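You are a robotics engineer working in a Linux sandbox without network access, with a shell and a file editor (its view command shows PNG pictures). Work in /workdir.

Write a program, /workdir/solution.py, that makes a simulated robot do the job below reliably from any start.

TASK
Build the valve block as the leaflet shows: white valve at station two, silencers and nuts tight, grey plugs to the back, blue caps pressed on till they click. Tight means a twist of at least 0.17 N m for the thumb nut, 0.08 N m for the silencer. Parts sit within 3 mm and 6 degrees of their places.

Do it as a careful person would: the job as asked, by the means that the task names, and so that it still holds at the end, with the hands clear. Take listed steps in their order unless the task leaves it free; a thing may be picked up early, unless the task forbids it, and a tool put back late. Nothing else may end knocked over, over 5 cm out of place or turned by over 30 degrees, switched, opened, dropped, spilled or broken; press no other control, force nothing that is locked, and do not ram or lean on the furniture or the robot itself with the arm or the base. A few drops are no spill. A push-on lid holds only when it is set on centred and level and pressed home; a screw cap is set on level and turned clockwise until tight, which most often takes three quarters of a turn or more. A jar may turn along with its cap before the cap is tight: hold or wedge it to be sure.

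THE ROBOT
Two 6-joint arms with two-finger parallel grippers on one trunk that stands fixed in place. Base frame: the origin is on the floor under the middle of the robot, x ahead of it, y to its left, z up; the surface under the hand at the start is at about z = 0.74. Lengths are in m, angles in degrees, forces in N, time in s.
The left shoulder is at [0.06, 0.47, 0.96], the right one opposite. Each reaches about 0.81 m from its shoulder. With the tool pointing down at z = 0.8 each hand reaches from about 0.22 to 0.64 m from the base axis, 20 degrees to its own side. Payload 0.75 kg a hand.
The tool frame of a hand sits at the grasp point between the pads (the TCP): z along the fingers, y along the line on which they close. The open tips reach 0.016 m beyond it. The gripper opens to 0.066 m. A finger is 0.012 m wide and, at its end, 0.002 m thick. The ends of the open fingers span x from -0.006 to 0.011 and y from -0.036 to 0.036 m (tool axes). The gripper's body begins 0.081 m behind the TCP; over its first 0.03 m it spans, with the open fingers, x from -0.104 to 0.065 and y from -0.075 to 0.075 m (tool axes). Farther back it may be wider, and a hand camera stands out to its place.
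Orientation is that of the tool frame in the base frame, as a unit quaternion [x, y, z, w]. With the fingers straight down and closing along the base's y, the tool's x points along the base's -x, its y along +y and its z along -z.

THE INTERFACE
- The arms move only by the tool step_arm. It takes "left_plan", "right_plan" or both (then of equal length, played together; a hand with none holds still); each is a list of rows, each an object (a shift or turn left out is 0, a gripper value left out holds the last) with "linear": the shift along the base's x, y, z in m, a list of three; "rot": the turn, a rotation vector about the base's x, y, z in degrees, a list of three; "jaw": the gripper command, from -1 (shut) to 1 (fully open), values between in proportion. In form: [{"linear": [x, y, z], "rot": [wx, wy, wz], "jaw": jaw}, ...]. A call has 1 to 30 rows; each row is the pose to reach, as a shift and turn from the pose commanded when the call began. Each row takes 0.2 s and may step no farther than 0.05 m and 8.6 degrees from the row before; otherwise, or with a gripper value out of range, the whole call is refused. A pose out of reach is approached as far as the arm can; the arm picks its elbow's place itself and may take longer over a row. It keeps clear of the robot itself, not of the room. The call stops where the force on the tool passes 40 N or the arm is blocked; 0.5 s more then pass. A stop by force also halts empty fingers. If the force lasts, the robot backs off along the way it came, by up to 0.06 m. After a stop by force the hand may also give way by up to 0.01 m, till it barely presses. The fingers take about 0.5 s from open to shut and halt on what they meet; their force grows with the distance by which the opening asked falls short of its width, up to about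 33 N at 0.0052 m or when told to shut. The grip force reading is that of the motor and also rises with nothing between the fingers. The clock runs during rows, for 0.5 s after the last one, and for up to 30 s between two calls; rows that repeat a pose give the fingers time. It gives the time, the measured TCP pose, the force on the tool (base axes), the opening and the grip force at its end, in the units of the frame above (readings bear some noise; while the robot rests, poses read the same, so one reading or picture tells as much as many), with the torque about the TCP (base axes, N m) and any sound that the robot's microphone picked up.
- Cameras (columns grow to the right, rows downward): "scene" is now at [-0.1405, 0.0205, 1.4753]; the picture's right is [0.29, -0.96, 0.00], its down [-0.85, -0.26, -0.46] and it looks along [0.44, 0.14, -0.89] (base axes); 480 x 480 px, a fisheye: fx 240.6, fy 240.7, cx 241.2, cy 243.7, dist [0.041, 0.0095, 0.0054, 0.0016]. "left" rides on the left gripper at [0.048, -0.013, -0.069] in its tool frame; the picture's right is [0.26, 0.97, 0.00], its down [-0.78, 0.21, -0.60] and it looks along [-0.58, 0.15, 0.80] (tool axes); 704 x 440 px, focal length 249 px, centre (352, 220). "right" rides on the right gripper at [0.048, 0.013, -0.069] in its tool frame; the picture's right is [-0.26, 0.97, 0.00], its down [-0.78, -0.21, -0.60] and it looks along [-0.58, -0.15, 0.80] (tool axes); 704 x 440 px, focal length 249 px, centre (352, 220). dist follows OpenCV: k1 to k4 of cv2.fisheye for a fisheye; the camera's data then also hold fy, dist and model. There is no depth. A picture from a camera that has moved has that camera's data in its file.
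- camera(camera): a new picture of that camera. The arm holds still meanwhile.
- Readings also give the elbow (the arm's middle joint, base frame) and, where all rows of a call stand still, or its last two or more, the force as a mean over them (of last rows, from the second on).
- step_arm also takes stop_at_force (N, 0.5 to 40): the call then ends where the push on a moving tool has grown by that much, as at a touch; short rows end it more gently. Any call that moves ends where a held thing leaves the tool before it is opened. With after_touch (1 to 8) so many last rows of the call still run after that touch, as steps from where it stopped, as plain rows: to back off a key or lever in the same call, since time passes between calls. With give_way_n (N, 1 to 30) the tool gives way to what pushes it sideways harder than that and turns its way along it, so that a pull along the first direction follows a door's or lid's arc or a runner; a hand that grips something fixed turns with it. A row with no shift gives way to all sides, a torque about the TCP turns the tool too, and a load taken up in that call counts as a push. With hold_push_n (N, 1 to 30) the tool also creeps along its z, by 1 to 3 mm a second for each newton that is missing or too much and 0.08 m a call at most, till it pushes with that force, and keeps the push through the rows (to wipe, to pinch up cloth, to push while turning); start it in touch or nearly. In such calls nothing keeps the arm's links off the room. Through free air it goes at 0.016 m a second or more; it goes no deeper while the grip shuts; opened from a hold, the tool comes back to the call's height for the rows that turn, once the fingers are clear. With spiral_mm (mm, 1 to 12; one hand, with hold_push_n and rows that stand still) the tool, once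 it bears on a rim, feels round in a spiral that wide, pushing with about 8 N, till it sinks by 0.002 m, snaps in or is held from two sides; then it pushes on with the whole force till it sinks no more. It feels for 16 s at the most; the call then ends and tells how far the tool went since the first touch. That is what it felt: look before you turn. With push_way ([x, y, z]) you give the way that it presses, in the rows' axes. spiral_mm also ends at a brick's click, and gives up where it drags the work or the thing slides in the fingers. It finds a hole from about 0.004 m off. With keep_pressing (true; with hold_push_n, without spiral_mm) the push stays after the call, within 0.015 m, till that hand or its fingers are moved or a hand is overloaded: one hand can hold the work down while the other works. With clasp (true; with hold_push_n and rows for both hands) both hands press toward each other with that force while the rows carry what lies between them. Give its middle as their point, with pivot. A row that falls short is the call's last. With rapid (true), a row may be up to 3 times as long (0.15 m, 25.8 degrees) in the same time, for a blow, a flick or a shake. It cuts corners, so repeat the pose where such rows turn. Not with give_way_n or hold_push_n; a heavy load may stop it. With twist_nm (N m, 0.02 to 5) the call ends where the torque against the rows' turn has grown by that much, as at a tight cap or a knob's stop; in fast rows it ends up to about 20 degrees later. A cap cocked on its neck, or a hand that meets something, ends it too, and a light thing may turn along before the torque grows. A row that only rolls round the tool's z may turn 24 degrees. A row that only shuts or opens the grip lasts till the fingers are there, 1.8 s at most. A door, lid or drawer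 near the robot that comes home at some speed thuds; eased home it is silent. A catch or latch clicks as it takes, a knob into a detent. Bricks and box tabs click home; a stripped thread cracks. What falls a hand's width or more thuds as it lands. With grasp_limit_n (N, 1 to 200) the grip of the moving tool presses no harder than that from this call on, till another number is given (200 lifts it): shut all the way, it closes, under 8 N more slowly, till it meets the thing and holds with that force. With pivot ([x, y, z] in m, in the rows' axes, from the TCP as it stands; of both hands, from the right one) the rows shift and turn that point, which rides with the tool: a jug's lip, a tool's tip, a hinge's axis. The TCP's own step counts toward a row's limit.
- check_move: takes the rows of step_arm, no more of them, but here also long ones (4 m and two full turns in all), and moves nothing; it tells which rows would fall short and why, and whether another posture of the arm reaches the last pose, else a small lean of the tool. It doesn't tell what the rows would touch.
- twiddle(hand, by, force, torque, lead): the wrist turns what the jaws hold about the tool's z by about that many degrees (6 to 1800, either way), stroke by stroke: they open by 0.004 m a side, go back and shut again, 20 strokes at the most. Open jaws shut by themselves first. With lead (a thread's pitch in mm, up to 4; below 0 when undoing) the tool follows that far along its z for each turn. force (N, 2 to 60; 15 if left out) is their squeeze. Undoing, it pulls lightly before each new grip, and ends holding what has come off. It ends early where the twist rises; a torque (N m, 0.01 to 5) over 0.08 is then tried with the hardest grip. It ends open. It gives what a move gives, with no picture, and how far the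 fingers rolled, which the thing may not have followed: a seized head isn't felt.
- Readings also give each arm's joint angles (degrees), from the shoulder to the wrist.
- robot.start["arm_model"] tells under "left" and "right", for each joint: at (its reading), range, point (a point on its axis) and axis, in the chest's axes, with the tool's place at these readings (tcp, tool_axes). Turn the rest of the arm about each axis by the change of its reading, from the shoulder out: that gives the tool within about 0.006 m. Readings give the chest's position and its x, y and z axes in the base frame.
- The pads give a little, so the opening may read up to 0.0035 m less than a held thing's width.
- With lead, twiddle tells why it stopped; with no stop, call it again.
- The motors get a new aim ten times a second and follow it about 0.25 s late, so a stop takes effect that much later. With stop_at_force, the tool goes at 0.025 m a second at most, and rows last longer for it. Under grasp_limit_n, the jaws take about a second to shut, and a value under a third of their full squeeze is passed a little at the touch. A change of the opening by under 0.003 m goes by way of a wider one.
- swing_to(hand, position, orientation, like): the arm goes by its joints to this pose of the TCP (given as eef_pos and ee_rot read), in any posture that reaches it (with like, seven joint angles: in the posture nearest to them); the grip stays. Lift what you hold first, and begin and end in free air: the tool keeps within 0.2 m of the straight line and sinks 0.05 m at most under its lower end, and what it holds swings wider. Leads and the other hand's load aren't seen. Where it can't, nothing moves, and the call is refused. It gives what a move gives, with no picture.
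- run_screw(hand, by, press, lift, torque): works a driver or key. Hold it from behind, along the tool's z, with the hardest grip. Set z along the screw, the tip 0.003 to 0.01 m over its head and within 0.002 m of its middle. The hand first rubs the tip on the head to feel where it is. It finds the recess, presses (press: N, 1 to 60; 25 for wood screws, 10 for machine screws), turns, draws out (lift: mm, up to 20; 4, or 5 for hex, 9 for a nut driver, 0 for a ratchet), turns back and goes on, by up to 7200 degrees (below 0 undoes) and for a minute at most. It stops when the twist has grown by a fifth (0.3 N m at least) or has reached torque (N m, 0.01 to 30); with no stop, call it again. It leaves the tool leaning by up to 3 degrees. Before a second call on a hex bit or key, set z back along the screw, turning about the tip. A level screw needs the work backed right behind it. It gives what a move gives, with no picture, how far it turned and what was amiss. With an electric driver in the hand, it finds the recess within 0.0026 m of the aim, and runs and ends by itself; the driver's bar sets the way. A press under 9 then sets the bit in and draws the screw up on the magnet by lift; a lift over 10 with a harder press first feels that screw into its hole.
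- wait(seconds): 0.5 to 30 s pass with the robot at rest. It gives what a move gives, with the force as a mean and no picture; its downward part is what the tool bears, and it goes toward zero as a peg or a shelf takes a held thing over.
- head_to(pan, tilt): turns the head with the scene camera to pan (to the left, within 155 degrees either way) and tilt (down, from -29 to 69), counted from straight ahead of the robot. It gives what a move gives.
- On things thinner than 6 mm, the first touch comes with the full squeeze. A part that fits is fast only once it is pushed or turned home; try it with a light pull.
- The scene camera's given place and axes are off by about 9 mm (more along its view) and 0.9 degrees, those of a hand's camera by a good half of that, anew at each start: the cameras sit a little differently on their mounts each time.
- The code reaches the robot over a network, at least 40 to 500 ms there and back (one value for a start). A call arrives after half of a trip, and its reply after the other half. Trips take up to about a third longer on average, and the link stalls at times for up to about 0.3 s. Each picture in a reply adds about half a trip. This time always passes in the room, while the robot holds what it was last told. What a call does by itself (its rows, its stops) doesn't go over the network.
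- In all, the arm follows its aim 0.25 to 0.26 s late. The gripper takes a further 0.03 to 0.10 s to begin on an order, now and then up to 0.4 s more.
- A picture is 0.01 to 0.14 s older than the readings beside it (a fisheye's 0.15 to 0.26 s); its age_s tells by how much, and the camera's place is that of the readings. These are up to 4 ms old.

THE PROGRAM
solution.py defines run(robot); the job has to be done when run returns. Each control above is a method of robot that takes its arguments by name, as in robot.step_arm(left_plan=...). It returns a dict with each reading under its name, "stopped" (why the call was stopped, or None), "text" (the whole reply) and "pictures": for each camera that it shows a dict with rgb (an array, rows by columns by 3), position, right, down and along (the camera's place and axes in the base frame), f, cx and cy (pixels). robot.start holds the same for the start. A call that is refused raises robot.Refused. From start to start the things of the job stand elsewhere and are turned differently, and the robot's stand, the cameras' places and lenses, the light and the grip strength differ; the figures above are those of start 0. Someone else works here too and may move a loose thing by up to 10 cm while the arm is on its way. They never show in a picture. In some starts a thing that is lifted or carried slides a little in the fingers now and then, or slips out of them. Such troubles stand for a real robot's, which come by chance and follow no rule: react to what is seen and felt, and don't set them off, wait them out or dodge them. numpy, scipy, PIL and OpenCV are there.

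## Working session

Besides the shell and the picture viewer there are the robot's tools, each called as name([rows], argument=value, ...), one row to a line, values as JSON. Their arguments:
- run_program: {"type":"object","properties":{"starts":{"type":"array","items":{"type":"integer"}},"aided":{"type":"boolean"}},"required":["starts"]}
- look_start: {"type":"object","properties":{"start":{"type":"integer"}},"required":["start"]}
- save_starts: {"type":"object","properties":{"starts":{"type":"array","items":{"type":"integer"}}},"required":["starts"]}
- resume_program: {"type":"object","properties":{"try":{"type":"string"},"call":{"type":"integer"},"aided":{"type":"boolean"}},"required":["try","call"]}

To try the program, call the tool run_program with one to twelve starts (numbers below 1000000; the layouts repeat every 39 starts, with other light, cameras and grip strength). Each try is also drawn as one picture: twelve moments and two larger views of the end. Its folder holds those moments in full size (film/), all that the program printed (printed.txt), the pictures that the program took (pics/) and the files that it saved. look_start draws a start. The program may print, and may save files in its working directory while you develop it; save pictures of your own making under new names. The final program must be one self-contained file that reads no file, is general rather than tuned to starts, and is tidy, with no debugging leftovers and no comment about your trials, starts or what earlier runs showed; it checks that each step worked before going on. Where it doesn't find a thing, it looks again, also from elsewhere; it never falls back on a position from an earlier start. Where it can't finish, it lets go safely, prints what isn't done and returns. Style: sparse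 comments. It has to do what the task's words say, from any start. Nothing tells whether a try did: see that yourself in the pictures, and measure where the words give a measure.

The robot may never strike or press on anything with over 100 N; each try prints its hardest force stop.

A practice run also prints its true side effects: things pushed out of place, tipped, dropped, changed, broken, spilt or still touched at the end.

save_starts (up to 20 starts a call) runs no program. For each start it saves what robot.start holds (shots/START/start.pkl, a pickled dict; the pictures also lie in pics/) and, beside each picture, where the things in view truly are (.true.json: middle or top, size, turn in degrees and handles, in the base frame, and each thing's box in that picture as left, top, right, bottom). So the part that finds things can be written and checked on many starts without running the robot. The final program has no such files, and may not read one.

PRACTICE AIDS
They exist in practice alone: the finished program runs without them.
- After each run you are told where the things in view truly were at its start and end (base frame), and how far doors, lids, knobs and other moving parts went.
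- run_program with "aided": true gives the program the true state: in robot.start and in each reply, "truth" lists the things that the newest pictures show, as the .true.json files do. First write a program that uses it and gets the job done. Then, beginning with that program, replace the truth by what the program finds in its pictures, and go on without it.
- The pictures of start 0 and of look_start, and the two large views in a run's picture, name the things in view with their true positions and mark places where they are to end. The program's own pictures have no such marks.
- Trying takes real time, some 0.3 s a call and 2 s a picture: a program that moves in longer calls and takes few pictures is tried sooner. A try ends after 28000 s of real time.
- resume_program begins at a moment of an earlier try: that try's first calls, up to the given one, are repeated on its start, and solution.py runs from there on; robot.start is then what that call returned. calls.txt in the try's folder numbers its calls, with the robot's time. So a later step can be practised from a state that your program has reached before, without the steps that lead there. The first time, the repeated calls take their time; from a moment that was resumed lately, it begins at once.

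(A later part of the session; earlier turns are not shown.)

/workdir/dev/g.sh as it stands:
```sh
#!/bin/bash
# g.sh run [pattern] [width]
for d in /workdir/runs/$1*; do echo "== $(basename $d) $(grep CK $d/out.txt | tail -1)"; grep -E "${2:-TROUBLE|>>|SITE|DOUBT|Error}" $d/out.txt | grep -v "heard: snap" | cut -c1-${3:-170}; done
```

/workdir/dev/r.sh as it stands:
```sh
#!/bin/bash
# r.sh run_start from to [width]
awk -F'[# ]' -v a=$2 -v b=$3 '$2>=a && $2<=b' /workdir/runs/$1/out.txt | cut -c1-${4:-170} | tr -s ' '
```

run_program(starts=[117,118,119,120,121,122,123,124,126,127,128,129], aided=true)

```text
start 117: the program ran to its end; ended at 1853 s after 1156 calls; force stops 0; side effects: none; picture: runs/045_start117/film.png
truly, at the start (base frame, m): valve manifold middle [0.514, 0.014, 0.785], turned -101.0 degrees; seal plate middle [0.583, -0.327, 0.757], turned -113.0 degrees; clamp bar middle [0.519, -0.3, 0.76], turned -113.0 degrees; solenoid valve middle [0.537, 0.294, 0.772], turned 94.0 degrees; valve coil middle [0.495, 0.35, 0.754], turned 102.0 degrees; solenoid valve middle [0.364, 0.109, 0.772], turned -13.0 degrees; valve coil middle [0.444, 0.239, 0.754], turned 161.0 degrees; solenoid valve middle [0.534, 0.396, 0.772], turned -98.0 degrees; valve coil middle [0.371, 0.345, 0.754], turned 30.0 degrees; solenoid valve middle [0.496, 0.512, 0.772], turned 0.0 degrees; valve coil middle [0.291, 0.157, 0.754], turned -68.0 degrees; coil cap middle [0.33, 0.203, 0.746], turned -66.0 degrees; coil cap middle [0.308, 0.113, 0.746], turned 161.0 degrees; coil cap middle [0.398, -0.036, 0.746], turned -162.0 degrees; thumb nut middle [0.309, -0.08, 0.747], turned -165.0 degrees; silencer middle [0.277, -0.267, 0.748], turned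 130.0 degrees
truly, at the end (base frame, m): valve manifold middle [0.417, 0.04, 0.785], turned -84.0 degrees; seal plate middle [0.417, 0.041, 0.772], turned -84.0 degrees; clamp bar middle [0.401, 0.039, 0.813], turned -84.0 degrees; solenoid valve middle [0.419, 0.021, 0.806], turned -84.0 degrees; valve coil middle [0.433, 0.062, 0.818], turned -84.0 degrees; solenoid valve middle [0.415, 0.06, 0.806], turned -84.0 degrees; valve coil middle [0.441, -0.017, 0.818], turned -84.0 degrees; solenoid valve middle [0.411, 0.1, 0.806], turned -84.0 degrees; valve coil middle [0.437, 0.022, 0.818], turned -84.0 degrees; solenoid valve middle [0.424, -0.019, 0.806], turned -84.0 degrees; valve coil middle [0.428, 0.101, 0.818], turned -84.0 degrees; coil cap middle [0.427, 0.061, 0.838], turned -30.0 degrees; coil cap middle [0.431, 0.022, 0.838], turned 77.0 degrees; coil cap middle [0.423, 0.101, 0.838], turned -155.0 degrees; coil cap middle [0.436, -0.018, 0.838], turned -156.0 degrees; thumb nut middle [0.391, 0.136, 0.825], turned -11.0 degrees

start 118: the program ran to its end; ended at 2250 s after 1151 calls; force stops 0; side effects: none; picture: runs/045_start118/film.png
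truly, at the start (base frame, m): valve manifold middle [0.542, -0.031, 0.785], turned -112.0 degrees; seal plate middle [0.594, -0.38, 0.757], turned -96.0 degrees; clamp bar middle [0.524, -0.373, 0.76], turned -96.0 degrees; solenoid valve middle [0.503, 0.222, 0.772], turned -169.0 degrees; valve coil middle [0.32, -0.034, 0.754], turned -20.0 degrees; solenoid valve middle [0.585, 0.214, 0.772], turned -22.0 degrees; valve coil middle [0.332, 0.252, 0.754], turned 24.0 degrees; solenoid valve middle [0.506, 0.362, 0.772], turned -138.0 degrees; valve coil middle [0.36, 0.158, 0.754], turned 25.0 degrees; solenoid valve middle [0.726, 0.345, 0.772], turned 93.0 degrees; valve coil middle [0.37, 0.406, 0.754], turned -82.0 degrees; coil cap middle [0.32, 0.099, 0.746], turned -53.0 degrees; coil cap middle [0.349, 0.029, 0.746], turned 116.0 degrees; coil cap middle [0.304, 0.035, 0.746], turned 123.0 degrees; coil cap middle [0.38, 0.069, 0.746], turned -57.0 degrees; thumb nut middle [0.379, -0.076, 0.747], turned 59.0 degrees
truly, at the end (base frame, m): valve manifold middle [0.412, 0.006, 0.785], turned -95.0 degrees; seal plate middle [0.412, 0.006, 0.772], turned 85.0 degrees; clamp bar middle [0.397, 0.008, 0.813], turned -95.0 degrees; solenoid valve middle [0.41, -0.014, 0.806], turned -95.0 degrees; valve coil middle [0.427, -0.016, 0.818], turned -95.0 degrees; solenoid valve middle [0.414, 0.025, 0.806], turned -95.0 degrees; valve coil middle [0.423, -0.055, 0.818], turned -95.0 degrees; solenoid valve middle [0.418, 0.065, 0.806], turned -95.0 degrees; valve coil middle [0.432, 0.023, 0.818], turned -95.0 degrees; solenoid valve middle [0.406, -0.054, 0.806], turned -95.0 degrees; valve coil middle [0.435, 0.063, 0.818], turned -96.0 degrees; coil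 cap middle [0.418, -0.055, 0.838], turned -57.0 degrees; coil cap middle [0.422, -0.015, 0.838], turned 171.0 degrees; coil cap middle [0.426, 0.024, 0.838], turned 118.0 degrees; coil cap middle [0.43, 0.064, 0.838], turned -33.0 degrees; thumb nut middle [0.387, -0.09, 0.825], turned 178.0 degrees
Trouble: the nut doesn't sit right in the fingers.

start 119: the program ran to its end; ended at 2025 s after 1011 calls; force stops 0; side effects: none; picture: runs/045_start119/film.png
truly, at the start (base frame, m): valve manifold middle [0.429, -0.034, 0.785], turned -94.0 degrees; seal plate middle [0.508, -0.366, 0.757], turned -65.0 degrees; clamp bar middle [0.444, -0.396, 0.76], turned -65.0 degrees; solenoid valve middle [0.574, 0.247, 0.772], turned 159.0 degrees; valve coil middle [0.299, 0.239, 0.754], turned -27.0 degrees; solenoid valve middle [0.444, 0.181, 0.772], turned 145.0 degrees; valve coil middle [0.551, -0.118, 0.754], turned 127.0 degrees; solenoid valve middle [0.369, 0.27, 0.772], turned -39.0 degrees; valve coil middle [0.556, 0.007, 0.754], turned -80.0 degrees; solenoid valve middle [0.581, 0.384, 0.772], turned 140.0 degrees; valve coil middle [0.369, 0.389, 0.754], turned 106.0 degrees; coil cap middle [0.281, 0.053, 0.746], turned 125.0 degrees; coil cap middle [0.338, 0.107, 0.746], turned -123.0 degrees; coil cap middle [0.327, 0.002, 0.746], turned -135.0 degrees; thumb nut middle [0.32, -0.14, 0.747], turned 53.0 degrees; silencer middle [0.333, -0.293, 0.766], turned 72.0 degrees
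truly, at the end (base frame, m): valve manifold middle [0.411, -0.034, 0.785], turned -96.0 degrees; seal plate middle [0.412, -0.034, 0.772], turned 84.0 degrees; clamp bar middle [0.395, -0.032, 0.813], turned 83.0 degrees; solenoid valve middle [0.405, -0.094, 0.806], turned -96.0 degrees; valve coil middle [0.431, -0.016, 0.818], turned -96.0 degrees; solenoid valve middle [0.414, -0.014, 0.806], turned -96.0 degrees; valve coil middle [0.427, -0.056, 0.818], turned -96.0 degrees; solenoid valve middle [0.41, -0.054, 0.806], turned -96.0 degrees; valve coil middle [0.422, -0.095, 0.818], turned -96.0 degrees; solenoid valve middle [0.418, 0.025, 0.806], turned -96.0 degrees; valve coil middle [0.436, 0.023, 0.818], turned -97.0 degrees; coil cap middle [0.43, 0.024, 0.838], turned 149.0 degrees; coil cap middle [0.417, -0.095, 0.838], turned -9.0 degrees; coil cap middle [0.421, -0.055, 0.838], turned 150.0 degrees; coil cap middle [0.426, -0.016, 0.838], turned -51.0 degrees; thumb nut middle [0.385, -0.13, 0.825], turned 147.0 degrees
Trouble: the bar doesn't sit right.
Trouble: the nut doesn't sit right in the fingers.

start 120: the program ran to its end; ended at 2267 s after 1181 calls; force stops 0; side effects: none; picture: runs/045_start120/film.png
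truly, at the start (base frame, m): valve manifold middle [0.529, 0.029, 0.785], turned -95.0 degrees; seal plate middle [0.606, -0.313, 0.757], turned -90.0 degrees; clamp bar middle [0.536, -0.312, 0.76], turned -90.0 degrees; solenoid valve middle [0.541, 0.327, 0.772], turned 80.0 degrees; valve coil middle [0.456, 0.345, 0.754], turned 130.0 degrees; solenoid valve middle [0.696, 0.217, 0.772], turned -20.0 degrees; valve coil middle [0.285, 0.165, 0.754], turned -41.0 degrees; solenoid valve middle [0.55, 0.257, 0.772], turned -81.0 degrees; valve coil middle [0.678, 0.325, 0.754], turned 97.0 degrees; solenoid valve middle [0.621, 0.401, 0.772], turned -77.0 degrees; valve coil middle [0.666, 0.49, 0.754], turned -130.0 degrees; coil cap middle [0.396, 0.191, 0.746], turned 107.0 degrees; coil cap middle [0.332, 0.069, 0.746], turned -117.0 degrees; coil cap middle [0.424, 0.041, 0.746], turned -115.0 degrees; coil cap middle [0.423, -0.006, 0.746], turned -54.0 degrees; thumb nut middle [0.346, -0.063, 0.747], turned 175.0 degrees
truly, at the end (base frame, m): valve manifold middle [0.428, 0.009, 0.785], turned -92.0 degrees; seal plate middle [0.428, 0.009, 0.772], turned -92.0 degrees; clamp bar middle [0.412, 0.011, 0.813], turned -92.0 degrees; solenoid valve middle [0.427, -0.011, 0.806], turned -92.0 degrees; valve coil middle [0.447, 0.068, 0.818], turned -93.0 degrees; solenoid valve middle [0.429, 0.029, 0.806], turned -92.0 degrees; valve coil middle [0.444, -0.011, 0.818], turned -92.0 degrees; solenoid valve middle [0.43, 0.07, 0.806], turned -92.0 degrees; valve coil middle [0.444, -0.051, 0.818], turned -91.0 degrees; solenoid valve middle [0.426, -0.051, 0.806], turned -92.0 degrees; valve coil middle [0.446, 0.028, 0.818], turned -92.0 degrees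; coil cap middle [0.438, -0.051, 0.838], turned 136.0 degrees; coil cap middle [0.439, -0.011, 0.838], turned -118.0 degrees; coil cap middle [0.442, 0.069, 0.838], turned -116.0 degrees; coil cap middle [0.441, 0.029, 0.838], turned -55.0 degrees; thumb nut middle [0.409, -0.088, 0.825], turned -91.0 degrees
Trouble: the coil isn't where it was.

start 121: the program ran to its end; ended at 1992 s after 1166 calls; force stops 0; side effects: none; picture: runs/045_start121/film.png
truly, at the start (base frame, m): valve manifold middle [0.489, -0.061, 0.785], turned -88.0 degrees; seal plate middle [0.596, -0.375, 0.757], turned -94.0 degrees; clamp bar middle [0.526, -0.369, 0.76], turned -94.0 degrees; solenoid valve middle [0.628, 0.084, 0.772], turned -152.0 degrees; valve coil middle [0.291, 0.126, 0.754], turned -58.0 degrees; solenoid valve middle [0.505, 0.143, 0.772], turned -92.0 degrees; valve coil middle [0.61, -0.158, 0.754], turned 77.0 degrees; solenoid valve middle [0.56, 0.202, 0.772], turned -14.0 degrees; valve coil middle [0.463, 0.247, 0.754], turned 82.0 degrees; solenoid valve middle [0.393, 0.339, 0.772], turned 36.0 degrees; valve coil middle [0.35, 0.162, 0.754], turned 173.0 degrees; coil cap middle [0.401, 0.108, 0.746], turned 68.0 degrees; coil cap middle [0.377, 0.052, 0.746], turned -162.0 degrees; coil cap middle [0.387, -0.032, 0.746], turned 7.0 degrees; coil cap middle [0.364, -0.115, 0.746], turned 8.0 degrees; thumb nut middle [0.314, -0.108, 0.747], turned -13.0 degrees
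truly, at the end (base frame, m): valve manifold middle [0.427, -0.046, 0.785], turned -85.0 degrees; seal plate middle [0.428, -0.045, 0.772], turned -85.0 degrees; clamp bar middle [0.411, -0.046, 0.813], turned -85.0 degrees; solenoid valve middle [0.433, -0.105, 0.806], turned -85.0 degrees; valve coil middle [0.443, -0.024, 0.818], turned -85.0 degrees; solenoid valve middle [0.425, -0.025, 0.806], turned -85.0 degrees; valve coil middle [0.451, -0.103, 0.818], turned -85.0 degrees; solenoid valve middle [0.429, -0.065, 0.806], turned -85.0 degrees; valve coil middle [0.439, 0.016, 0.818], turned -85.0 degrees; solenoid valve middle [0.421, 0.014, 0.806], turned -85.0 degrees; valve coil middle [0.447, -0.063, 0.818], turned -85.0 degrees; coil cap middle [0.441, -0.064, 0.838], turned -46.0 degrees; coil cap middle [0.445, -0.104, 0.838], turned 114.0 degrees; coil cap middle [0.433, 0.015, 0.838], turned -18.0 degrees; coil cap middle [0.437, -0.024, 0.838], turned -17.0 degrees; thumb nut middle [0.402, 0.051, 0.825], turned 156.0 degrees

start 122: the program ran to its end; ended at 1991 s after 1161 calls; force stops 0; side effects: none; picture: runs/045_start122/film.png
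truly, at the start (base frame, m): valve manifold middle [0.486, -0.035, 0.785], turned -89.0 degrees; seal plate middle [0.572, -0.37, 0.757], turned -59.0 degrees; clamp bar middle [0.512, -0.405, 0.76], turned -59.0 degrees; solenoid valve middle [0.529, 0.198, 0.772], turned 102.0 degrees; valve coil middle [0.398, 0.163, 0.754], turned 130.0 degrees; solenoid valve middle [0.589, 0.128, 0.772], turned -26.0 degrees; valve coil middle [0.57, 0.301, 0.754], turned -15.0 degrees; solenoid valve middle [0.649, 0.244, 0.772], turned -78.0 degrees; valve coil middle [0.427, 0.222, 0.754], turned -136.0 degrees; solenoid valve middle [0.495, 0.264, 0.772], turned 126.0 degrees; valve coil middle [0.414, 0.283, 0.754], turned -68.0 degrees; coil cap middle [0.341, 0.032, 0.746], turned 92.0 degrees; coil cap middle [0.292, -0.111, 0.746], turned -147.0 degrees; coil cap middle [0.4, -0.078, 0.746], turned -145.0 degrees; thumb nut middle [0.339, -0.099, 0.747], turned -115.0 degrees; silencer middle [0.364, -0.151, 0.759], turned -66.0 degrees
truly, at the end (base frame, m): valve manifold middle [0.466, -0.037, 0.785], turned -87.0 degrees; seal plate middle [0.466, -0.037, 0.772], turned -87.0 degrees; clamp bar middle [0.451, -0.037, 0.813], turned 93.0 degrees; solenoid valve middle [0.467, -0.057, 0.806], turned -87.0 degrees; valve coil middle [0.481, 0.023, 0.818], turned -88.0 degrees; solenoid valve middle [0.465, -0.017, 0.806], turned -87.0 degrees; valve coil middle [0.487, -0.096, 0.818], turned -88.0 degrees; solenoid valve middle [0.469, -0.097, 0.806], turned -88.0 degrees; valve coil middle [0.483, -0.016, 0.818], turned -87.0 degrees; solenoid valve middle [0.464, 0.023, 0.806], turned -87.0 degrees; valve coil middle [0.484, -0.056, 0.818], turned -86.0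 degrees; coil cap middle [0.477, -0.016, 0.838], turned 75.0 degrees; coil cap middle [0.476, 0.023, 0.838], turned 95.0 degrees; coil cap middle [0.479, -0.056, 0.838], turned -173.0 degrees; coil cap middle [0.481, -0.096, 0.838], turned -111.0 degrees; thumb nut middle [0.445, 0.06, 0.825], turned -6.0 degrees
Trouble: the bar doesn't sit right.
Trouble: the bar doesn't sit right.
Trouble: the coil doesn't sit right in the fingers.

start 123: the program ran to its end; ended at 2052 s after 1147 calls; force stops 0; side effects: none; picture: runs/045_start123/film.png
truly, at the start (base frame, m): valve manifold middle [0.553, 0.008, 0.785], turned -101.0 degrees; seal plate middle [0.615, -0.308, 0.757], turned -74.0 degrees; clamp bar middle [0.548, -0.327, 0.76], turned -74.0 degrees; solenoid valve middle [0.576, 0.319, 0.772], turned -11.0 degrees; valve coil middle [0.358, 0.225, 0.754], turned 13.0 degrees; solenoid valve middle [0.474, 0.299, 0.772], turned -57.0 degrees; valve coil middle [0.305, 0.31, 0.754], turned -49.0 degrees; solenoid valve middle [0.66, 0.305, 0.772], turned -21.0 degrees; valve coil middle [0.4, 0.156, 0.754], turned -44.0 degrees; solenoid valve middle [0.649, 0.455, 0.772], turned 13.0 degrees; valve coil middle [0.557, 0.411, 0.754], turned 86.0 degrees; coil cap middle [0.296, 0.225, 0.746], turned 57.0 degrees; coil cap middle [0.352, 0.125, 0.746], turned -95.0 degrees; coil cap middle [0.428, 0.034, 0.746], turned 48.0 degrees; coil cap middle [0.363, 0.002, 0.746], turned 43.0 degrees; thumb nut middle [0.323, -0.085, 0.747], turned -56.0 degrees
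truly, at the end (base frame, m): valve manifold middle [0.405, 0.039, 0.785], turned -88.0 degrees; seal plate middle [0.406, 0.039, 0.772], turned -88.0 degrees; clamp bar middle [0.389, 0.039, 0.813], turned -88.0 degrees; solenoid valve middle [0.404, 0.099, 0.806], turned -88.0 degrees; valve coil middle [0.423, 0.059, 0.818], turned -89.0 degrees; solenoid valve middle [0.405, 0.059, 0.806], turned -88.0 degrees; valve coil middle [0.424, -0.021, 0.818], turned -88.0 degrees; solenoid valve middle [0.407, -0.021, 0.806], turned -88.0 degrees; valve coil middle [0.421, 0.099, 0.818], turned -88.0 degrees; solenoid valve middle [0.406, 0.019, 0.806], turned -88.0 degrees; valve coil middle [0.424, 0.019, 0.818], turned -89.0 degrees; coil cap middle [0.418, 0.019, 0.838], turned -2.0 degrees; coil cap middle [0.416, 0.1, 0.838], turned -93.0 degrees; coil cap middle [0.417, 0.06, 0.838], turned 80.0 degrees; coil cap middle [0.419, -0.021, 0.838], turned 19.0 degrees; thumb nut middle [0.392, -0.059, 0.825], turned 43.0 degrees
Trouble: the cap isn't where it was.

start 124: the program ran to its end; ended at 2482 s after 1370 calls; force stops 0; side effects: none; picture: runs/045_start124/film.png
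truly, at the start (base frame, m): valve manifold middle [0.44, -0.107, 0.785], turned -89.0 degrees; seal plate middle [0.528, -0.419, 0.757], turned -88.0 degrees; clamp bar middle [0.458, -0.421, 0.76], turned -88.0 degrees; solenoid valve middle [0.396, 0.153, 0.772], turned 21.0 degrees; valve coil middle [0.347, 0.081, 0.754], turned 111.0 degrees; solenoid valve middle [0.528, 0.11, 0.772], turned -151.0 degrees; valve coil middle [0.302, 0.225, 0.754], turned 111.0 degrees; solenoid valve middle [0.477, 0.187, 0.772], turned -67.0 degrees; valve coil middle [0.645, 0.265, 0.754], turned -99.0 degrees; solenoid valve middle [0.439, 0.319, 0.772], turned 148.0 degrees; valve coil middle [0.613, 0.215, 0.754], turned 170.0 degrees; silencer middle [0.385, -0.281, 0.748], turned 96.0 degrees; silencer middle [0.355, -0.446, 0.759], turned -107.0 degrees; silencer holder middle [0.343, -0.319, 0.747], turned -82.0 degrees; ribbed rest middle [0.503, -0.42, 0.747], turned -88.0 degrees; leaflet middle [0.731, -0.125, 0.873], turned -98.0 degrees
truly, at the end (base frame, m): valve manifold middle [0.393, -0.108, 0.785], turned -90.0 degrees; seal plate middle [0.393, -0.108, 0.772], turned -91.0 degrees; clamp bar middle [0.377, -0.107, 0.813], turned -90.0 degrees; solenoid valve middle [0.394, -0.128, 0.806], turned -90.0 degrees; valve coil middle [0.411, -0.048, 0.818], turned -90.0 degrees; solenoid valve middle [0.394, -0.087, 0.806], turned -90.0 degrees; valve coil middle [0.411, -0.087, 0.818], turned -90.0 degrees; solenoid valve middle [0.393, -0.168, 0.806], turned -90.0 degrees; valve coil middle [0.411, -0.128, 0.818], turned -90.0 degrees; solenoid valve middle [0.394, -0.048, 0.806], turned -90.0 degrees; valve coil middle [0.41, -0.168, 0.818],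 turned -90.0 degrees; coil cap middle [0.406, -0.088, 0.838], turned -16.0 degrees; coil cap middle [0.405, -0.168, 0.838], turned 106.0 degrees; coil cap middle [0.406, -0.128, 0.838], turned -86.0 degrees; coil cap middle [0.406, -0.048, 0.838], turned 173.0 degrees; thumb nut middle [0.378, -0.01, 0.825], turned -145.0 degrees
Trouble: the cap isn't where it was.
Trouble: the arm was stopped on its way.

start 126: the program ran to its end; ended at 1728 s after 1096 calls; force stops 0; side effects: none; picture: runs/045_start126/film.png
truly, at the start (base frame, m): valve manifold middle [0.464, 0.064, 0.785], turned -92.0 degrees; seal plate middle [0.591, -0.274, 0.757], turned -107.0 degrees; clamp bar middle [0.524, -0.254, 0.76], turned -107.0 degrees; solenoid valve middle [0.641, 0.363, 0.772], turned -62.0 degrees; valve coil middle [0.438, 0.284, 0.754], turned -10.0 degrees; solenoid valve middle [0.601, 0.3, 0.772], turned 103.0 degrees; valve coil middle [0.445, 0.388, 0.754], turned -158.0 degrees; solenoid valve middle [0.573, 0.428, 0.772], turned 6.0 degrees; valve coil middle [0.298, 0.297, 0.754], turned 35.0 degrees; solenoid valve middle [0.448, 0.52, 0.772], turned -32.0 degrees; valve coil middle [0.567, 0.212, 0.754], turned 139.0 degrees; coil cap middle [0.333, 0.214, 0.746], turned 150.0 degrees; coil cap middle [0.364, -0.01, 0.746], turned -175.0 degrees; coil cap middle [0.368, 0.038, 0.746], turned -74.0 degrees; silencer middle [0.444, -0.172, 0.759], turned 64.0 degrees; thumb nut middle [0.348, -0.107, 0.747], turned 95.0 degrees
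truly, at the end (base frame, m): valve manifold middle [0.41, 0.062, 0.785], turned -90.0 degrees; seal plate middle [0.41, 0.063, 0.772], turned -90.0 degrees; clamp bar middle [0.394, 0.062, 0.813], turned 90.0 degrees; solenoid valve middle [0.41, 0.002, 0.806], turned -90.0 degrees; valve coil middle [0.427, 0.082, 0.818], turned -90.0 degrees; solenoid valve middle [0.409, 0.082, 0.806], turned -90.0 degrees; valve coil middle [0.428, 0.122, 0.818], turned -90.0 degrees; solenoid valve middle [0.409, 0.043, 0.806], turned -90.0 degrees; valve coil middle [0.427, 0.043, 0.818], turned -90.0 degrees; solenoid valve middle [0.41, 0.122, 0.806], turned -90.0 degrees; valve coil middle [0.427, 0.002, 0.818], turned -91.0 degrees; coil cap middle [0.422, 0.002, 0.838], turned 150.0 degrees; coil cap middle [0.421, 0.082, 0.838], turned -69.0 degrees; coil cap middle [0.422, 0.122, 0.838], turned -115.0 degrees; coil cap middle [0.421, 0.043, 0.838], turned -43.0 degrees; thumb nut middle [0.394, 0.161, 0.825], turned 71.0 degrees

start 127: the program ran to its end; ended at 2363 s after 1180 calls; force stops 0; side effects: none; picture: runs/045_start127/film.png
truly, at the start (base frame, m): valve manifold middle [0.464, -0.023, 0.785], turned -90.0 degrees; seal plate middle [0.581, -0.356, 0.757], turned -93.0 degrees; clamp bar middle [0.511, -0.352, 0.76], turned -93.0 degrees; solenoid valve middle [0.59, 0.183, 0.772], turned 21.0 degrees; valve coil middle [0.335, 0.077, 0.754], turned 43.0 degrees; solenoid valve middle [0.301, 0.228, 0.772], turned 82.0 degrees; valve coil middle [0.473, 0.328, 0.754], turned -148.0 degrees; solenoid valve middle [0.574, 0.32, 0.772], turned 14.0 degrees; valve coil middle [0.411, 0.315, 0.754], turned 11.0 degrees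; solenoid valve middle [0.505, 0.229, 0.772], turned 138.0 degrees; valve coil middle [0.347, 0.287, 0.754], turned -48.0 degrees; coil cap middle [0.366, 0.174, 0.746], turned -90.0 degrees; silencer middle [0.289, -0.24, 0.759], turned 173.0 degrees; silencer middle [0.426, -0.239, 0.759], turned 47.0 degrees; silencer holder middle [0.35, -0.275, 0.747], turned -90.0 degrees; ribbed rest middle [0.556, -0.355, 0.747], turned -93.0 degrees
truly, at the end (base frame, m): valve manifold middle [0.445, -0.022, 0.785], turned -90.0 degrees; seal plate middle [0.446, -0.022, 0.772], turned 91.0 degrees; clamp bar middle [0.429, -0.021, 0.813], turned -90.0 degrees; solenoid valve middle [0.445, -0.082, 0.806], turned -90.0 degrees; valve coil middle [0.462, -0.081, 0.818], turned -89.0 degrees; solenoid valve middle [0.445, -0.002, 0.806], turned -90.0 degrees; valve coil middle [0.463, -0.042, 0.818], turned -90.0 degrees; solenoid valve middle [0.444, 0.038, 0.806], turned -90.0 degrees; valve coil middle [0.462, 0.038, 0.818], turned -89.0 degrees; solenoid valve middle [0.446, -0.042, 0.806], turned -89.0 degrees; valve coil middle [0.463, -0.002, 0.818], turned -90.0 degrees; coil cap middle [0.457, -0.002, 0.838], turned -150.0 degrees; coil cap middle [0.457, -0.082, 0.838], turned 116.0 degrees; coil cap middle [0.458, -0.041, 0.838], turned -132.0 degrees; coil cap middle [0.456, 0.039, 0.838], turned -87.0 degrees; thumb nut middle [0.429, 0.076, 0.825], turned 163.0 degrees
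Trouble: the nut sits askew in the fingers.
Trouble: the arm was stopped on its way.

start 128: the program ran to its end; ended at 1865 s after 1063 calls; force stops 0; side effects: none; picture: runs/045_start128/film.png
truly, at the start (base frame, m): valve manifold middle [0.491, 0.021, 0.785], turned -91.0 degrees; seal plate middle [0.553, -0.274, 0.757], turned -67.0 degrees; clamp bar middle [0.488, -0.301, 0.76], turned -67.0 degrees; solenoid valve middle [0.625, 0.322, 0.772], turned 37.0 degrees; valve coil middle [0.514, 0.225, 0.754], turned 173.0 degrees; solenoid valve middle [0.616, 0.179, 0.772], turned -164.0 degrees; valve coil middle [0.385, 0.215, 0.754], turned 129.0 degrees; solenoid valve middle [0.482, 0.325, 0.772], turned -7.0 degrees; valve coil middle [0.598, 0.091, 0.754], turned -88.0 degrees; solenoid valve middle [0.433, 0.458, 0.772], turned -5.0 degrees; valve coil middle [0.457, 0.22, 0.754], turned 77.0 degrees; coil cap middle [0.3, 0.173, 0.746], turned 83.0 degrees; coil cap middle [0.302, 0.106, 0.746], turned 91.0 degrees; coil cap middle [0.4, 0.117, 0.746], turned -37.0 degrees; coil cap middle [0.397, 0.002, 0.746], turned 155.0 degrees; thumb nut middle [0.366, -0.039, 0.747], turned -4.0 degrees
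truly, at the end (base frame, m): valve manifold middle [0.398, 0.012, 0.785], turned -94.0 degrees; seal plate middle [0.398, 0.013, 0.772], turned -94.0 degrees; clamp bar middle [0.382, 0.014, 0.813], turned 86.0 degrees; solenoid valve middle [0.393, -0.048, 0.806], turned -94.0 degrees; valve coil middle [0.42, 0.071, 0.818], turned -94.0 degrees; solenoid valve middle [0.399, 0.032, 0.806], turned -94.0 degrees; valve coil middle [0.414, -0.009, 0.818], turned -94.0 degrees; solenoid valve middle [0.396, -0.008, 0.806], turned -94.0 degrees; valve coil middle [0.411, -0.049, 0.818], turned -95.0 degrees; solenoid valve middle [0.402, 0.072, 0.806], turned -94.0 degrees; valve coil middle [0.417, 0.03, 0.818], turned -94.0 degrees; coil cap middle [0.414, 0.071, 0.838], turned 108.0 degrees; coil cap middle [0.411, 0.031, 0.838], turned 87.0 degrees; coil cap middle [0.405, -0.049, 0.838], turned -11.0 degrees; coil cap middle [0.408, -0.009, 0.838], turned -150.0 degrees; thumb nut middle [0.389, 0.111, 0.825], turned 140.0 degrees

start 129: the program ran to its end; ended at 1848 s after 1158 calls; force stops 0; side effects: none; picture: runs/045_start129/film.png
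truly, at the start (base frame, m): valve manifold middle [0.549, 0.04, 0.785], turned -73.0 degrees; seal plate middle [0.6, -0.259, 0.757], turned -97.0 degrees; clamp bar middle [0.53, -0.251, 0.76], turned -97.0 degrees; solenoid valve middle [0.486, 0.305, 0.772], turned 91.0 degrees; valve coil middle [0.595, 0.38, 0.754], turned -68.0 degrees; solenoid valve middle [0.579, 0.252, 0.772], turned -100.0 degrees; valve coil middle [0.409, 0.321, 0.754], turned 55.0 degrees; solenoid valve middle [0.456, 0.249, 0.772], turned 48.0 degrees; valve coil middle [0.285, 0.186, 0.754], turned -31.0 degrees; solenoid valve middle [0.519, 0.389, 0.772], turned -178.0 degrees; valve coil middle [0.291, 0.311, 0.754], turned 0.0 degrees; coil cap middle [0.374, 0.237, 0.746], turned 141.0 degrees; coil cap middle [0.332, 0.087, 0.746], turned -105.0 degrees; coil cap middle [0.403, 0.043, 0.746], turned 21.0 degrees; coil cap middle [0.327, -0.061, 0.746], turned -5.0 degrees; thumb nut middle [0.421, -0.096, 0.747], turned 102.0 degrees
truly, at the end (base frame, m): valve manifold middle [0.405, 0.038, 0.785], turned -92.0 degrees; seal plate middle [0.406, 0.038, 0.772], turned -92.0 degrees; clamp bar middle [0.39, 0.038, 0.813], turned -92.0 degrees; solenoid valve middle [0.404, -0.022, 0.806], turned -92.0 degrees; valve coil middle [0.425, 0.097, 0.818], turned -91.0 degrees; solenoid valve middle [0.406, 0.057, 0.806], turned -92.0 degrees; valve coil middle [0.424, 0.057, 0.818], turned -92.0 degrees; solenoid valve middle [0.404, 0.018, 0.806], turned -92.0 degrees; valve coil middle [0.421, -0.023, 0.818], turned -92.0 degrees; solenoid valve middle [0.407, 0.097, 0.806], turned -92.0 degrees; valve coil middle [0.422, 0.017, 0.818], turned -92.0 degrees; coil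 cap middle [0.418, 0.057, 0.838], turned 110.0 degrees; coil cap middle [0.416, 0.017, 0.838], turned -137.0 degrees; coil cap middle [0.419, 0.097, 0.838], turned 19.0 degrees; coil cap middle [0.416, -0.023, 0.838], turned 23.0 degrees; thumb nut middle [0.386, -0.06, 0.825], turned -132.0 degrees
```

```bash
cd /workdir/dev; ./g.sh 045 'TROUBLE|>>|DOUBT|Error|TIGHT F|bad hold|found' 170
```

```text
== 045_start117 #1146 CK end 1820 cpu 257 mb 268
#1153 DOUBTFUL []
== 045_start118 #1141 CK end 2213 cpu 245 mb 272
#614    >> step_arm ['stopped in row 1 (left hand): the held thing left the tool']
#617 TROUBLE the nut doesn't sit right in the fingers
#629   found nut 0.73 [403. 104. 824.  75.   0.]
#1126    >> step_arm ['heard: pop']
#1147 DOUBTFUL []
== 045_start119 #1001 CK end 1986 cpu 245 mb 272
#409 TROUBLE the bar doesn't sit right
#479    >> step_arm ['stopped in row 4 (left hand): the held thing left the tool']
#482 TROUBLE the nut doesn't sit right in the fingers
#498   found nut 0.72 [410.  68. 825.  95.   0.]
#1007 DOUBTFUL []
== 045_start120 #1173 CK end 2243 cpu 313 mb 282
#904 TROUBLE the coil isn't where it was
#914   found coil 0.42 [263.  98. 740. -38.   2.]
#1128    >> step_arm ['heard: pop']
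#1177 DOUBTFUL []
== 045_start121 #1156 CK end 1956 cpu 278 mb 253
#1162 DOUBTFUL []
== 045_start122 #1153 CK end 1961 cpu 284 mb 253
#460 TROUBLE the bar doesn't sit right
#531 TROUBLE the bar doesn't sit right
#928 TROUBLE the coil doesn't sit right in the fingers
#932 TROUBLE the coil doesn't sit right in the fingers
#1157 DOUBTFUL []
== 045_start123 #1136 CK end 2015 cpu 256 mb 272
#57 TROUBLE the cap isn't where it was
#67   found cap 0.84 [413. -44. 740.   0.   0.]
#1143 DOUBTFUL []
== 045_start124 #1359 CK end 2445 cpu 369 mb 276
#91 TROUBLE the cap isn't where it was
#101   found cap 0.67 [ 357. -145.  740.   -0.    0.]
#443    >> step_arm ['stopped in row 13 (right hand): the held thing left the tool']
#443 TROUBLE the arm was stopped on its way
#456   found seal 0.96 [ 486. -241.  740.   91.    0.]
#870   bad hold -5 0.0
#1366 DOUBTFUL []
== 045_start126 #1088 CK end 1707 cpu 266 mb 253
#510 TROUBLE the bar doesn't sit right in the fingers
#543 TROUBLE the bar doesn't sit right in the fingers
#1092 DOUBTFUL []
== 045_start127 #1169 CK end 2323 cpu 270 mb 261
#672 TROUBLE the nut sits askew in the fingers
#908    >> step_arm ['heard: thud', 'stopped in row 11 (right hand): the held thing left the tool']
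#908 TROUBLE the arm was stopped on its way
#923   found coil 0.54 [373. -33. 740.  48.   0.]
#1176 DOUBTFUL []
== 045_start128 #1053 CK end 1829 cpu 222 mb 273
#42   found holder 0.45 [ 304. -189.  739.   85.    0.]
#1059 DOUBTFUL []
== 045_start129 #1147 CK end 1813 cpu 252 mb 254
#1154 DOUBTFUL []
```

```bash
cd /workdir/dev; ./r.sh 045_start118 1095 1141; echo; ./r.sh 045_start120 1095 1145; echo; ./r.sh 045_start119 375 460; echo; ./r.sh 045_start122 420 580
```

```text
#1095 >> step_arm ['heard: snap']
#1097 held 0.55 [ 0.6 -0. -0.4 0.1 -3.5 -0. ]
#1097 at [ -0.6 0.3 -0.2 149.7 3.8] truth [ 0. -0.2 0. -94. 0. ] F [-5. -6. 9.]
#1103 SITS cap 0.7 [-1.3 0.1 2.2 -0. 0.5] truth [ 20. 11.8 92. -94. 0. ]
#1103 CK 2153 cpu 238 mb 272
#1103 MOVE cap right w 18 [315. 99. 740. -0. 0.] lean 15 -> seat 60.0 lean 15 [49. 36. 79. 1. 50. -5.]
#1106 locate True 0.72 [-0.2 0.3 0.6 0. -0.1 0. ]
#1114 picked True 0.79 w 17.0 [-0.6 0. -1.4 -0. 0. -0. ]
#1117 at [ 2.5 -0.2 23.6 89.9 0.4] truth [ 2.2 -0.5 24. 38. 0. ] F [2. 0. 3.]
#1123 >> step_arm ['heard: snap']
#1125 at [-2.7 1. -0.1 89.8 0.5] truth [-1.8 0.1 0. 38. 1. ] F [ 1. 3. 16.]
#1126 >> step_arm ['heard: pop']
#1128 held 0.73 [ 0.3 -0.2 -0.1 0.1 -1.1 -0. ]
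#1128 at [-0.7 -0.9 22. 89.9 0.9] truth [-0.7 -1.8 22. 38. 1. ] F [1. 1. 3.]
#1134 >> step_arm ['heard: snap']
#1135 at [-0.9 0.4 0.5 89.8 1.3] truth [-0.8 0.2 0. 38. 1. ] F [ 0. -0. 7.]
#1141 SITS cap 0.71 [-0.7 -1. 2.5 0. 0.4] truth [60.2 11.3 92. 38. 0. ]
#1141 CK end 2213 cpu 245 mb 272

#1096 SITS cap 0.75 [-0.5 0.8 3.3 -0. 0.3] truth [-20.4 12.3 92. 37. 0. ]
#1096 CK 2113 cpu 302 mb 282
#1096 MOVE cap right w 18 [326. 72. 740. 0. 0.] lean 15 -> seat 20.0 lean 15 [ 50. 46. 59. 0. 62. -10.]
#1102 locate True 0.76 [ 2.8 0.9 0.1 0.1 -0. 0. ]
#1110 home 7 [ 9.1 12. -59.2 0. 0. -0.1] [ 0.5 -0.1 -3.6 0.3 0.2 0.1]
#1112 picked True 0.78 w 17.1 [ 0.1 0. 0.7 -0.3 -0.3 0. ]
#1115 at [ 0.2 0.1 23.7 89.9 0.1] truth [ -0.4 -0.3 24. -27. 0. ] F [2. 3. 4.]
#1123 at [-0.7 0.8 0.8 89.7 0.1] truth [ -1.4 0.7 1. -27. 0. ] F [3. 3. 6.]
#1128 >> step_arm ['heard: pop']
#1130 held 0.81 [-0.2 -0. -0.2 -0. -1.9 0. ]
#1130 at [ 1.7 0.9 23.4 90.1 1.6] truth [ 0.6 0.7 23. -26. 2. ] F [2. 3. 3.]
#1137 at [-0.2 0.5 1.6 90. 0.4] truth [ -1.4 0.7 1. -26. 1. ] F [3. 4. 7.]
#1138 >> step_arm ['heard: snap']
#1144 SITS cap 0.71 [-0. -0.3 0.1 0. 0.1] truth [ 19.6 11.7 92. -26. 0. ]
#1144 CK 2194 cpu 309 mb 282
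#1144 MOVE cap left w 18 [390. 194. 739. 0. 0.] lean 23 -> seat 60.0 lean 22 [-55. 51. 51. -1. 53. 9.]

#380 picked True 0.82 w 15.2 [0.6 0. 1.3 0.1 0.3 0. ]
#383 at [-0.1 1.6 37.9 0. 0.2] truth [ -0.5 1.9 37. -180. 1. ] F [2. 2. 3.]
#391 home 8 [ -1.6 0.1 -15.9 0. 0.1 -0. ] [-0.2 -1. -2.3 0.3 0.3 -0. ]
#398 at [-1.8 1.1 6. 0. 1.1] truth [ -1.4 0.8 8. -180. 0. ] F [-2. -1. 22.]
#403 SITS bar 0.85 [-0.1 0.3 8.2 -0.1 0.2] truth [ -1.4 -15.2 77. -180. 0. ]
#405 SITS bar 0.9 [-0.3 0.9 6.4 0.2 1. ] truth [ -1.4 -15.2 77. -180. 0. ]
#407 SITS bar 0.93 [-0.1 0.6 8.1 -0.1 0.2] truth [ -1.4 -15.2 77. -180. 0. ]
#409 SITS bar 0.84 [-0.2 0.8 7.8 0.2 0.7] truth [ -1.4 -15.2 77. -180. 0. ]
#409 TROUBLE the bar doesn't sit right
#411 SITE [415.5 -31.5 740. -95.7 0. ]
#411 MOVE bar right w 16 [399. -30. 809. -96. 0.] lean 0 -> seat 0.0 lean 0 [ 53. 51. 55. -4. 75. -29.]
#414 locate True 0.89 [-2. 1.3 6.2 0. 0.4 -0. ]
#423 home 8 [ 9. 74.2 -54.8 0.9 -0.1 0.2] [ 0.4 1. 0. 0.7 -0. 0. ]
#425 picked True 0.83 w 15.2 [-1.2 0. -3.2 0. -0.8 0. ]
#428 at [ 2.4 -1. 36.1 0.1 0.5] truth [ 2.9 -1.8 36. -180. 1. ] F [-1. -2. 2.]
#432 at [-2.4 0.4 22.9 -0.3 0.3] truth [ -1.3 -0.2 24. -180. 1. ] F [2. 2. 3.]
#435 at [-1.8 1.5 38.6 -0.2 0.2] truth [ -0.4 0.9 39. -180. 1. ] F [3. 4. 4.]
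#446 at [-1.5 0.1 -2. -0. 0.6] truth [ -0.3 -0.1 -1. -180. 0. ] F [-2. -4. 7.]
#451 SITS bar 0.9 [-0. -0.6 -0. -0.1 0.2] truth [ -1.3 -16.2 68. -180. 0. ]
#451 CK 921 cpu 162 mb 261
#451 MOVE nut left w 24 [256. -70. 740. -0. 0.] lean 0 -> seat -98.0 lean 0 [-50. 44. 64. 2. 71. -13.]
#457 locate True 0.84 [ 2.5 0. 1.5 -0. -0. -0. ]

#426 picked True 0.86 w 15.1 [-0.4 0. 0.4 0.1 -0. -0. ]
#429 at [ 1.5 -0.9 37. 0. 0.2] truth [ 0.4 -1. 36. 180. 0. ] F [4. 4. 3.]
#436 at [-1.6 1.3 21.9 -0. 0.5] truth [ -2.5 1.1 22. 180. 1. ] F [ 5. 5. 14.]
#439 at [-0.3 0.5 38.7 -0. 0.4] truth [ -1.6 0. 38. 180. 0. ] F [0. 0. 2.]
#449 at [0.3 0.7 7.6 0. 0.5] truth [ -0.6 0. 8. 180. 0. ] F [-18. -22. 19.]
#454 SITS bar 0.88 [ 0. 0.6 8.2 -0. 0.2] truth [ -0.6 -16. 77. 180. 0. ]
#456 SITS bar 0.91 [-0.6 0.8 7.8 0. 0.5] truth [ -0.6 -16. 77. 180. 0. ]
#458 SITS bar 0.93 [-0. 0.7 7.8 -0. 0.3] truth [ -0.6 -16. 77. 180. 0. ]
#460 SITS bar 0.9 [-0.2 0.8 7.9 0.2 1. ] truth [ -0.6 -16. 77. 180. 0. ]
#460 TROUBLE the bar doesn't sit right
#462 SITE [469. -32. 740. -87.5 0. ]
#462 MOVE bar right w 16 [453. -32. 809. -88. 0.] lean 0 -> seat 0.0 lean 0 [ 49. 58. 40. -1. 80. 135.]
#465 locate True 0.82 [ 1.4 1.1 5.6 -0.1 0. -0. ]
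#473 picked True 0.84 w 15.1 [ 0.4 0. -1.7 0.1 -0.1 0. ]
#476 at [ 0.4 -0.2 37.3 0.5 0.5] truth [ -1.6 0. 38. -179. 1. ] F [-3. -2. 2.]
#486 home 10 [ 0.2 0.5 -15.3 -0.4 0.3 -0.5] [ 1.1 0.1 -3. 0.1 -0.3 -0. ]
#489 at [-0.8 0.1 19.7 0. 0.4] truth [ -3.6 0.1 22. 180. 0. ] F [-2. -3. 9.]
#492 at [-0.4 -0.2 39.4 -0. 0.4] truth [ -2.6 0.1 41. 180. 0. ] F [3. 3. 3.]
#498 at [-1.3 0.8 19.6 -0. 0.5] truth [ -3.5 1.1 22. 180. 0. ] F [10. 11. 15.]
#501 at [ 1.3 -1.5 35.6 0. 0.7] truth [ -0.6 -1. 37. 180. 1. ] F [-5. -6. 1.]
#508 at [-2.6 0.8 19.6 -0. 0.7] truth [ -4.5 1.1 22. 180. 0. ] F [10. 11. 15.]
#511 at [ 0.7 0. 36. -0.5 0.6] truth [ -1.6 0. 38. 180. 0. ] F [4. 4. 2.]
#520 at [1.5 0.8 5.3 0.3 1. ] truth [ -1.5 1. 8. 180. 1. ] F [ 4. 5. 20.]
#525 SITS bar 0.84 [0.3 0.5 5.1 0. 1. ] truth [ -0.5 -15. 77. 180. 0. ]
#527 SITS bar 0.93 [-0.6 0.8 7.8 0. 0.5] truth [ -0.5 -15. 77. 180. 0. ]
#529 SITS bar 0.89 [0. 0.7 7.9 0. 0.3] truth [ -0.5 -15. 77. 180. 0. ]
#531 SITS bar 0.88 [-0.2 0.7 8.1 0.2 1. ] truth [ -0.5 -15. 77. 180. 0. ]
#531 TROUBLE the bar doesn't sit right
#533 SITE [468.5 -32.2 740. -87.5 0. ]
#533 MOVE bar right w 16 [452. -33. 809. -88. 0.] lean 8 -> seat 0.0 lean 8 [ 47. 53. 50. 4. 70. -49.]
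#536 locate True 0.84 [-1. 1.2 6.3 0.1 0.4 0.2]
#542 picked True 0.77 w 15.3 [-0.6 0. 1. 0.1 -0.9 0. ]
#545 at [ 1.3 -0.6 34. 0.1 0.7] truth [ 1.4 -1.1 33. 180. 2. ] F [-1. -1. 2.]
#555 at [-0.7 0.7 -2. -0. 0.9] truth [ -0.6 0. -1. 180. 0. ] F [ 2. 2. 11.]
#560 SITS bar 0.88 [ 0. 0.2 0.1 -0.3 0.2] truth [ -0.6 -16. 68. 180. 0. ]
#560 CK 985 cpu 198 mb 253
#560 MOVE nut right w 24 [334. -97. 740. -0. 0.] lean 0 -> [270. 0. 740. 0. 0.] lean 0 [67. 47. 75. -1. 56. 5.]
#563 locate True 0.78 [-0.2 -0.2 0.8 -0. 0.1 0. ]
#573 home 9 [ -0.6 -0.7 -62.1 -0.1 0.3 -0.1] [ 0.4 0.2 -3.3 0.2 0.1 0.2]
#575 picked True 0.85 w 22.8 [-0.5 0. 1.3 -0.1 -0. 0. ]
```

```bash
cd /workdir/dev; python st.py 045 | tail -30; grep -h TIGHT ../runs/045*/out.txt | cut -c1-150
```

```text
silencer attempts [(1, 19), (2, 4), (5, 1)] err mean [-0.  -0.2 -0.5] sd [0.5 0.7 0.5] ['129#278']
seal attempts [(0, 1), (1, 11), (2, 1)] err mean [-0.3  0.2  0.4] sd [0.7 0.3 0.4] []
valve attempts [(1, 42), (2, 5), (6, 1)] err mean [-0.  -0.1  0.3] sd [0.5 1.1 1.4] ['129#440']
bar attempts [(0, 1), (1, 12), (2, 2), (4, 1)] err mean [0.1 0.1 0.5] sd [0.8 0.4 0.9] ['122#462']
nut attempts [(0, 2), (1, 19), (2, 6)] err mean [0.2 0.1 0.5] sd [0.7 0.6 0.9] []
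coil attempts [(0, 4), (1, 45), (2, 2), (3, 1)] err mean [ 0.  -0.  -0.4] sd [0.6 0.8 0.6] ['126#927']
cap attempts [(1, 46), (2, 2)] err mean [-0.  -0.1 -0.1] sd [0.6 0.4 0.5] []
#338   TIGHT True [0.16, 0.13, 0.11, 0.11, 0.02, 0.02, 0.06, 0.1, 0.08, 0.07, 0.08, 0.11, 0.14, 0.15, 0.18, 0.15, 0.13, 0.14, 0.09, 0.06, 0.14, 0.13, 
#500   TIGHT True [0.13, 0.16, 0.16, 0.15, 0.18, 0.14, 0.08, 0.11, 0.14, 0.18, 0.17]
#805   TIGHT True [0.12, 0.19, 0.16, 0.15, 0.18, 0.15, 0.11, 0.27, 0.36, 0.36]
#904   TIGHT True [0.12, 0.16, 0.21, 0.28, 0.34, 0.42]
#290   TIGHT True [0.08, 0.16, 0.16, 0.11, 0.24, 0.19]
#371   TIGHT True [0.15, 0.12, 0.21, 0.2]
#727   TIGHT True [0.25, 0.33, 0.4]
#845   TIGHT True [0.09, 0.16, 0.3, 0.35]
#142   TIGHT True [0.13, 0.13, 0.18, 0.21]
#202   TIGHT True [0.08, 0.14, 0.21, 0.26]
#601   TIGHT True [0.15, 0.12, 0.26, 0.26, 0.32, 0.41]
#732   TIGHT True [0.1, 0.23, 0.25, 0.22, 0.3, 0.26, 0.28, 0.29, 0.47, 0.49]
#295   TIGHT True [0.11, 0.04, 0.1, 0.2, 0.3]
#430   TIGHT True [0.1, 0.08, 0.07, 0.1, 0.15, 0.13, 0.17, 0.34]
#758   TIGHT True [0.06, 0.14, 0.21, 0.22, 0.27, 0.36, 0.41]
#843   TIGHT True [0.11, 0.16, 0.25, 0.28, 0.38, 0.4]
#287   TIGHT True [0.18, 0.14, 0.11, 0.06, 0.14, 0.21, 0.25]
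#373   TIGHT True [0.2, 0.24]
#730   TIGHT True [0.09, 0.11, 0.21, 0.25, 0.32, 0.38]
#833   TIGHT True [0.14, 0.21, 0.24, 0.33, 0.42]
#147   TIGHT True [0.19, 0.1, 0.23]
#219   TIGHT True [0.22, 0.19]
#697   TIGHT True [0.19, 0.25, 0.39, 0.43]
#821   TIGHT True [0.22, 0.27, 0.28, 0.26, 0.33, 0.34]
#379   TIGHT True [0.15, 0.18, 0.18]
#463   TIGHT True [0.11, 0.17, 0.26]
#748   TIGHT True [0.14, 0.13, 0.18, 0.24, 0.38, 0.37]
#883   TIGHT True [0.11, 0.2, 0.26, 0.28, 0.37, 0.46]
#288   TIGHT True [0.28, 0.18]
#426   TIGHT True [0.12, 0.14, 0.2, 0.1, 0.22]
#898   TIGHT True [0.16, 0.26, 0.27, 0.24, 0.18, 0.18, 0.01, 0.22, 0.24, 0.28, 0.19, 0.15, 0.18, 0.12, 0.3, 0.25, 0.27, 0.29, 0.1, 0.2, 0.2, 0.39, 0.5
#1024   TIGHT True [0.14, 0.16, 0.26, 0.26, 0.31, 0.38]
#246   TIGHT True [0.16, 0.14, 0.19, 0.25]
#350   TIGHT True [0.11, 0.13, 0.14, 0.14, 0.12, 0.14, 0.16, 0.27, 0.31]
#692   TIGHT True [0.09, 0.22, 0.26, 0.33, 0.43]
#824   TIGHT True [0.19, 0.2, 0.27, 0.17, 0.22, 0.29, 0.21, 0.36, 0.38]
#161   TIGHT True [0.23, 0.21]
#251   TIGHT True [0.2, 0.25]
#644   TIGHT True [0.17, 0.2, 0.23, 0.28, 0.22, 0.23, 0.23, 0.3, 0.39]
#807   TIGHT True [0.19, 0.18, 0.27, 0.31, 0.4]
#278   TIGHT True [0.16, 0.21, 0.32]
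#370   TIGHT True [0.12, 0.2, 0.1, 0.24]
#667   TIGHT True [0.24, 0.19, 0.25, 0.29, 0.46, 0.52]
#788   TIGHT True [0.42, 0.58]
#273   TIGHT True [0.22, 0.2]
#405   TIGHT True [0.18, 0.16, 0.14, 0.17, 0.22]
#744   TIGHT True [0.06, 0.24, 0.25, 0.34, 0.35]
#873   TIGHT True [0.15, 0.17, 0.21, 0.28, 0.4, 0.42]
```

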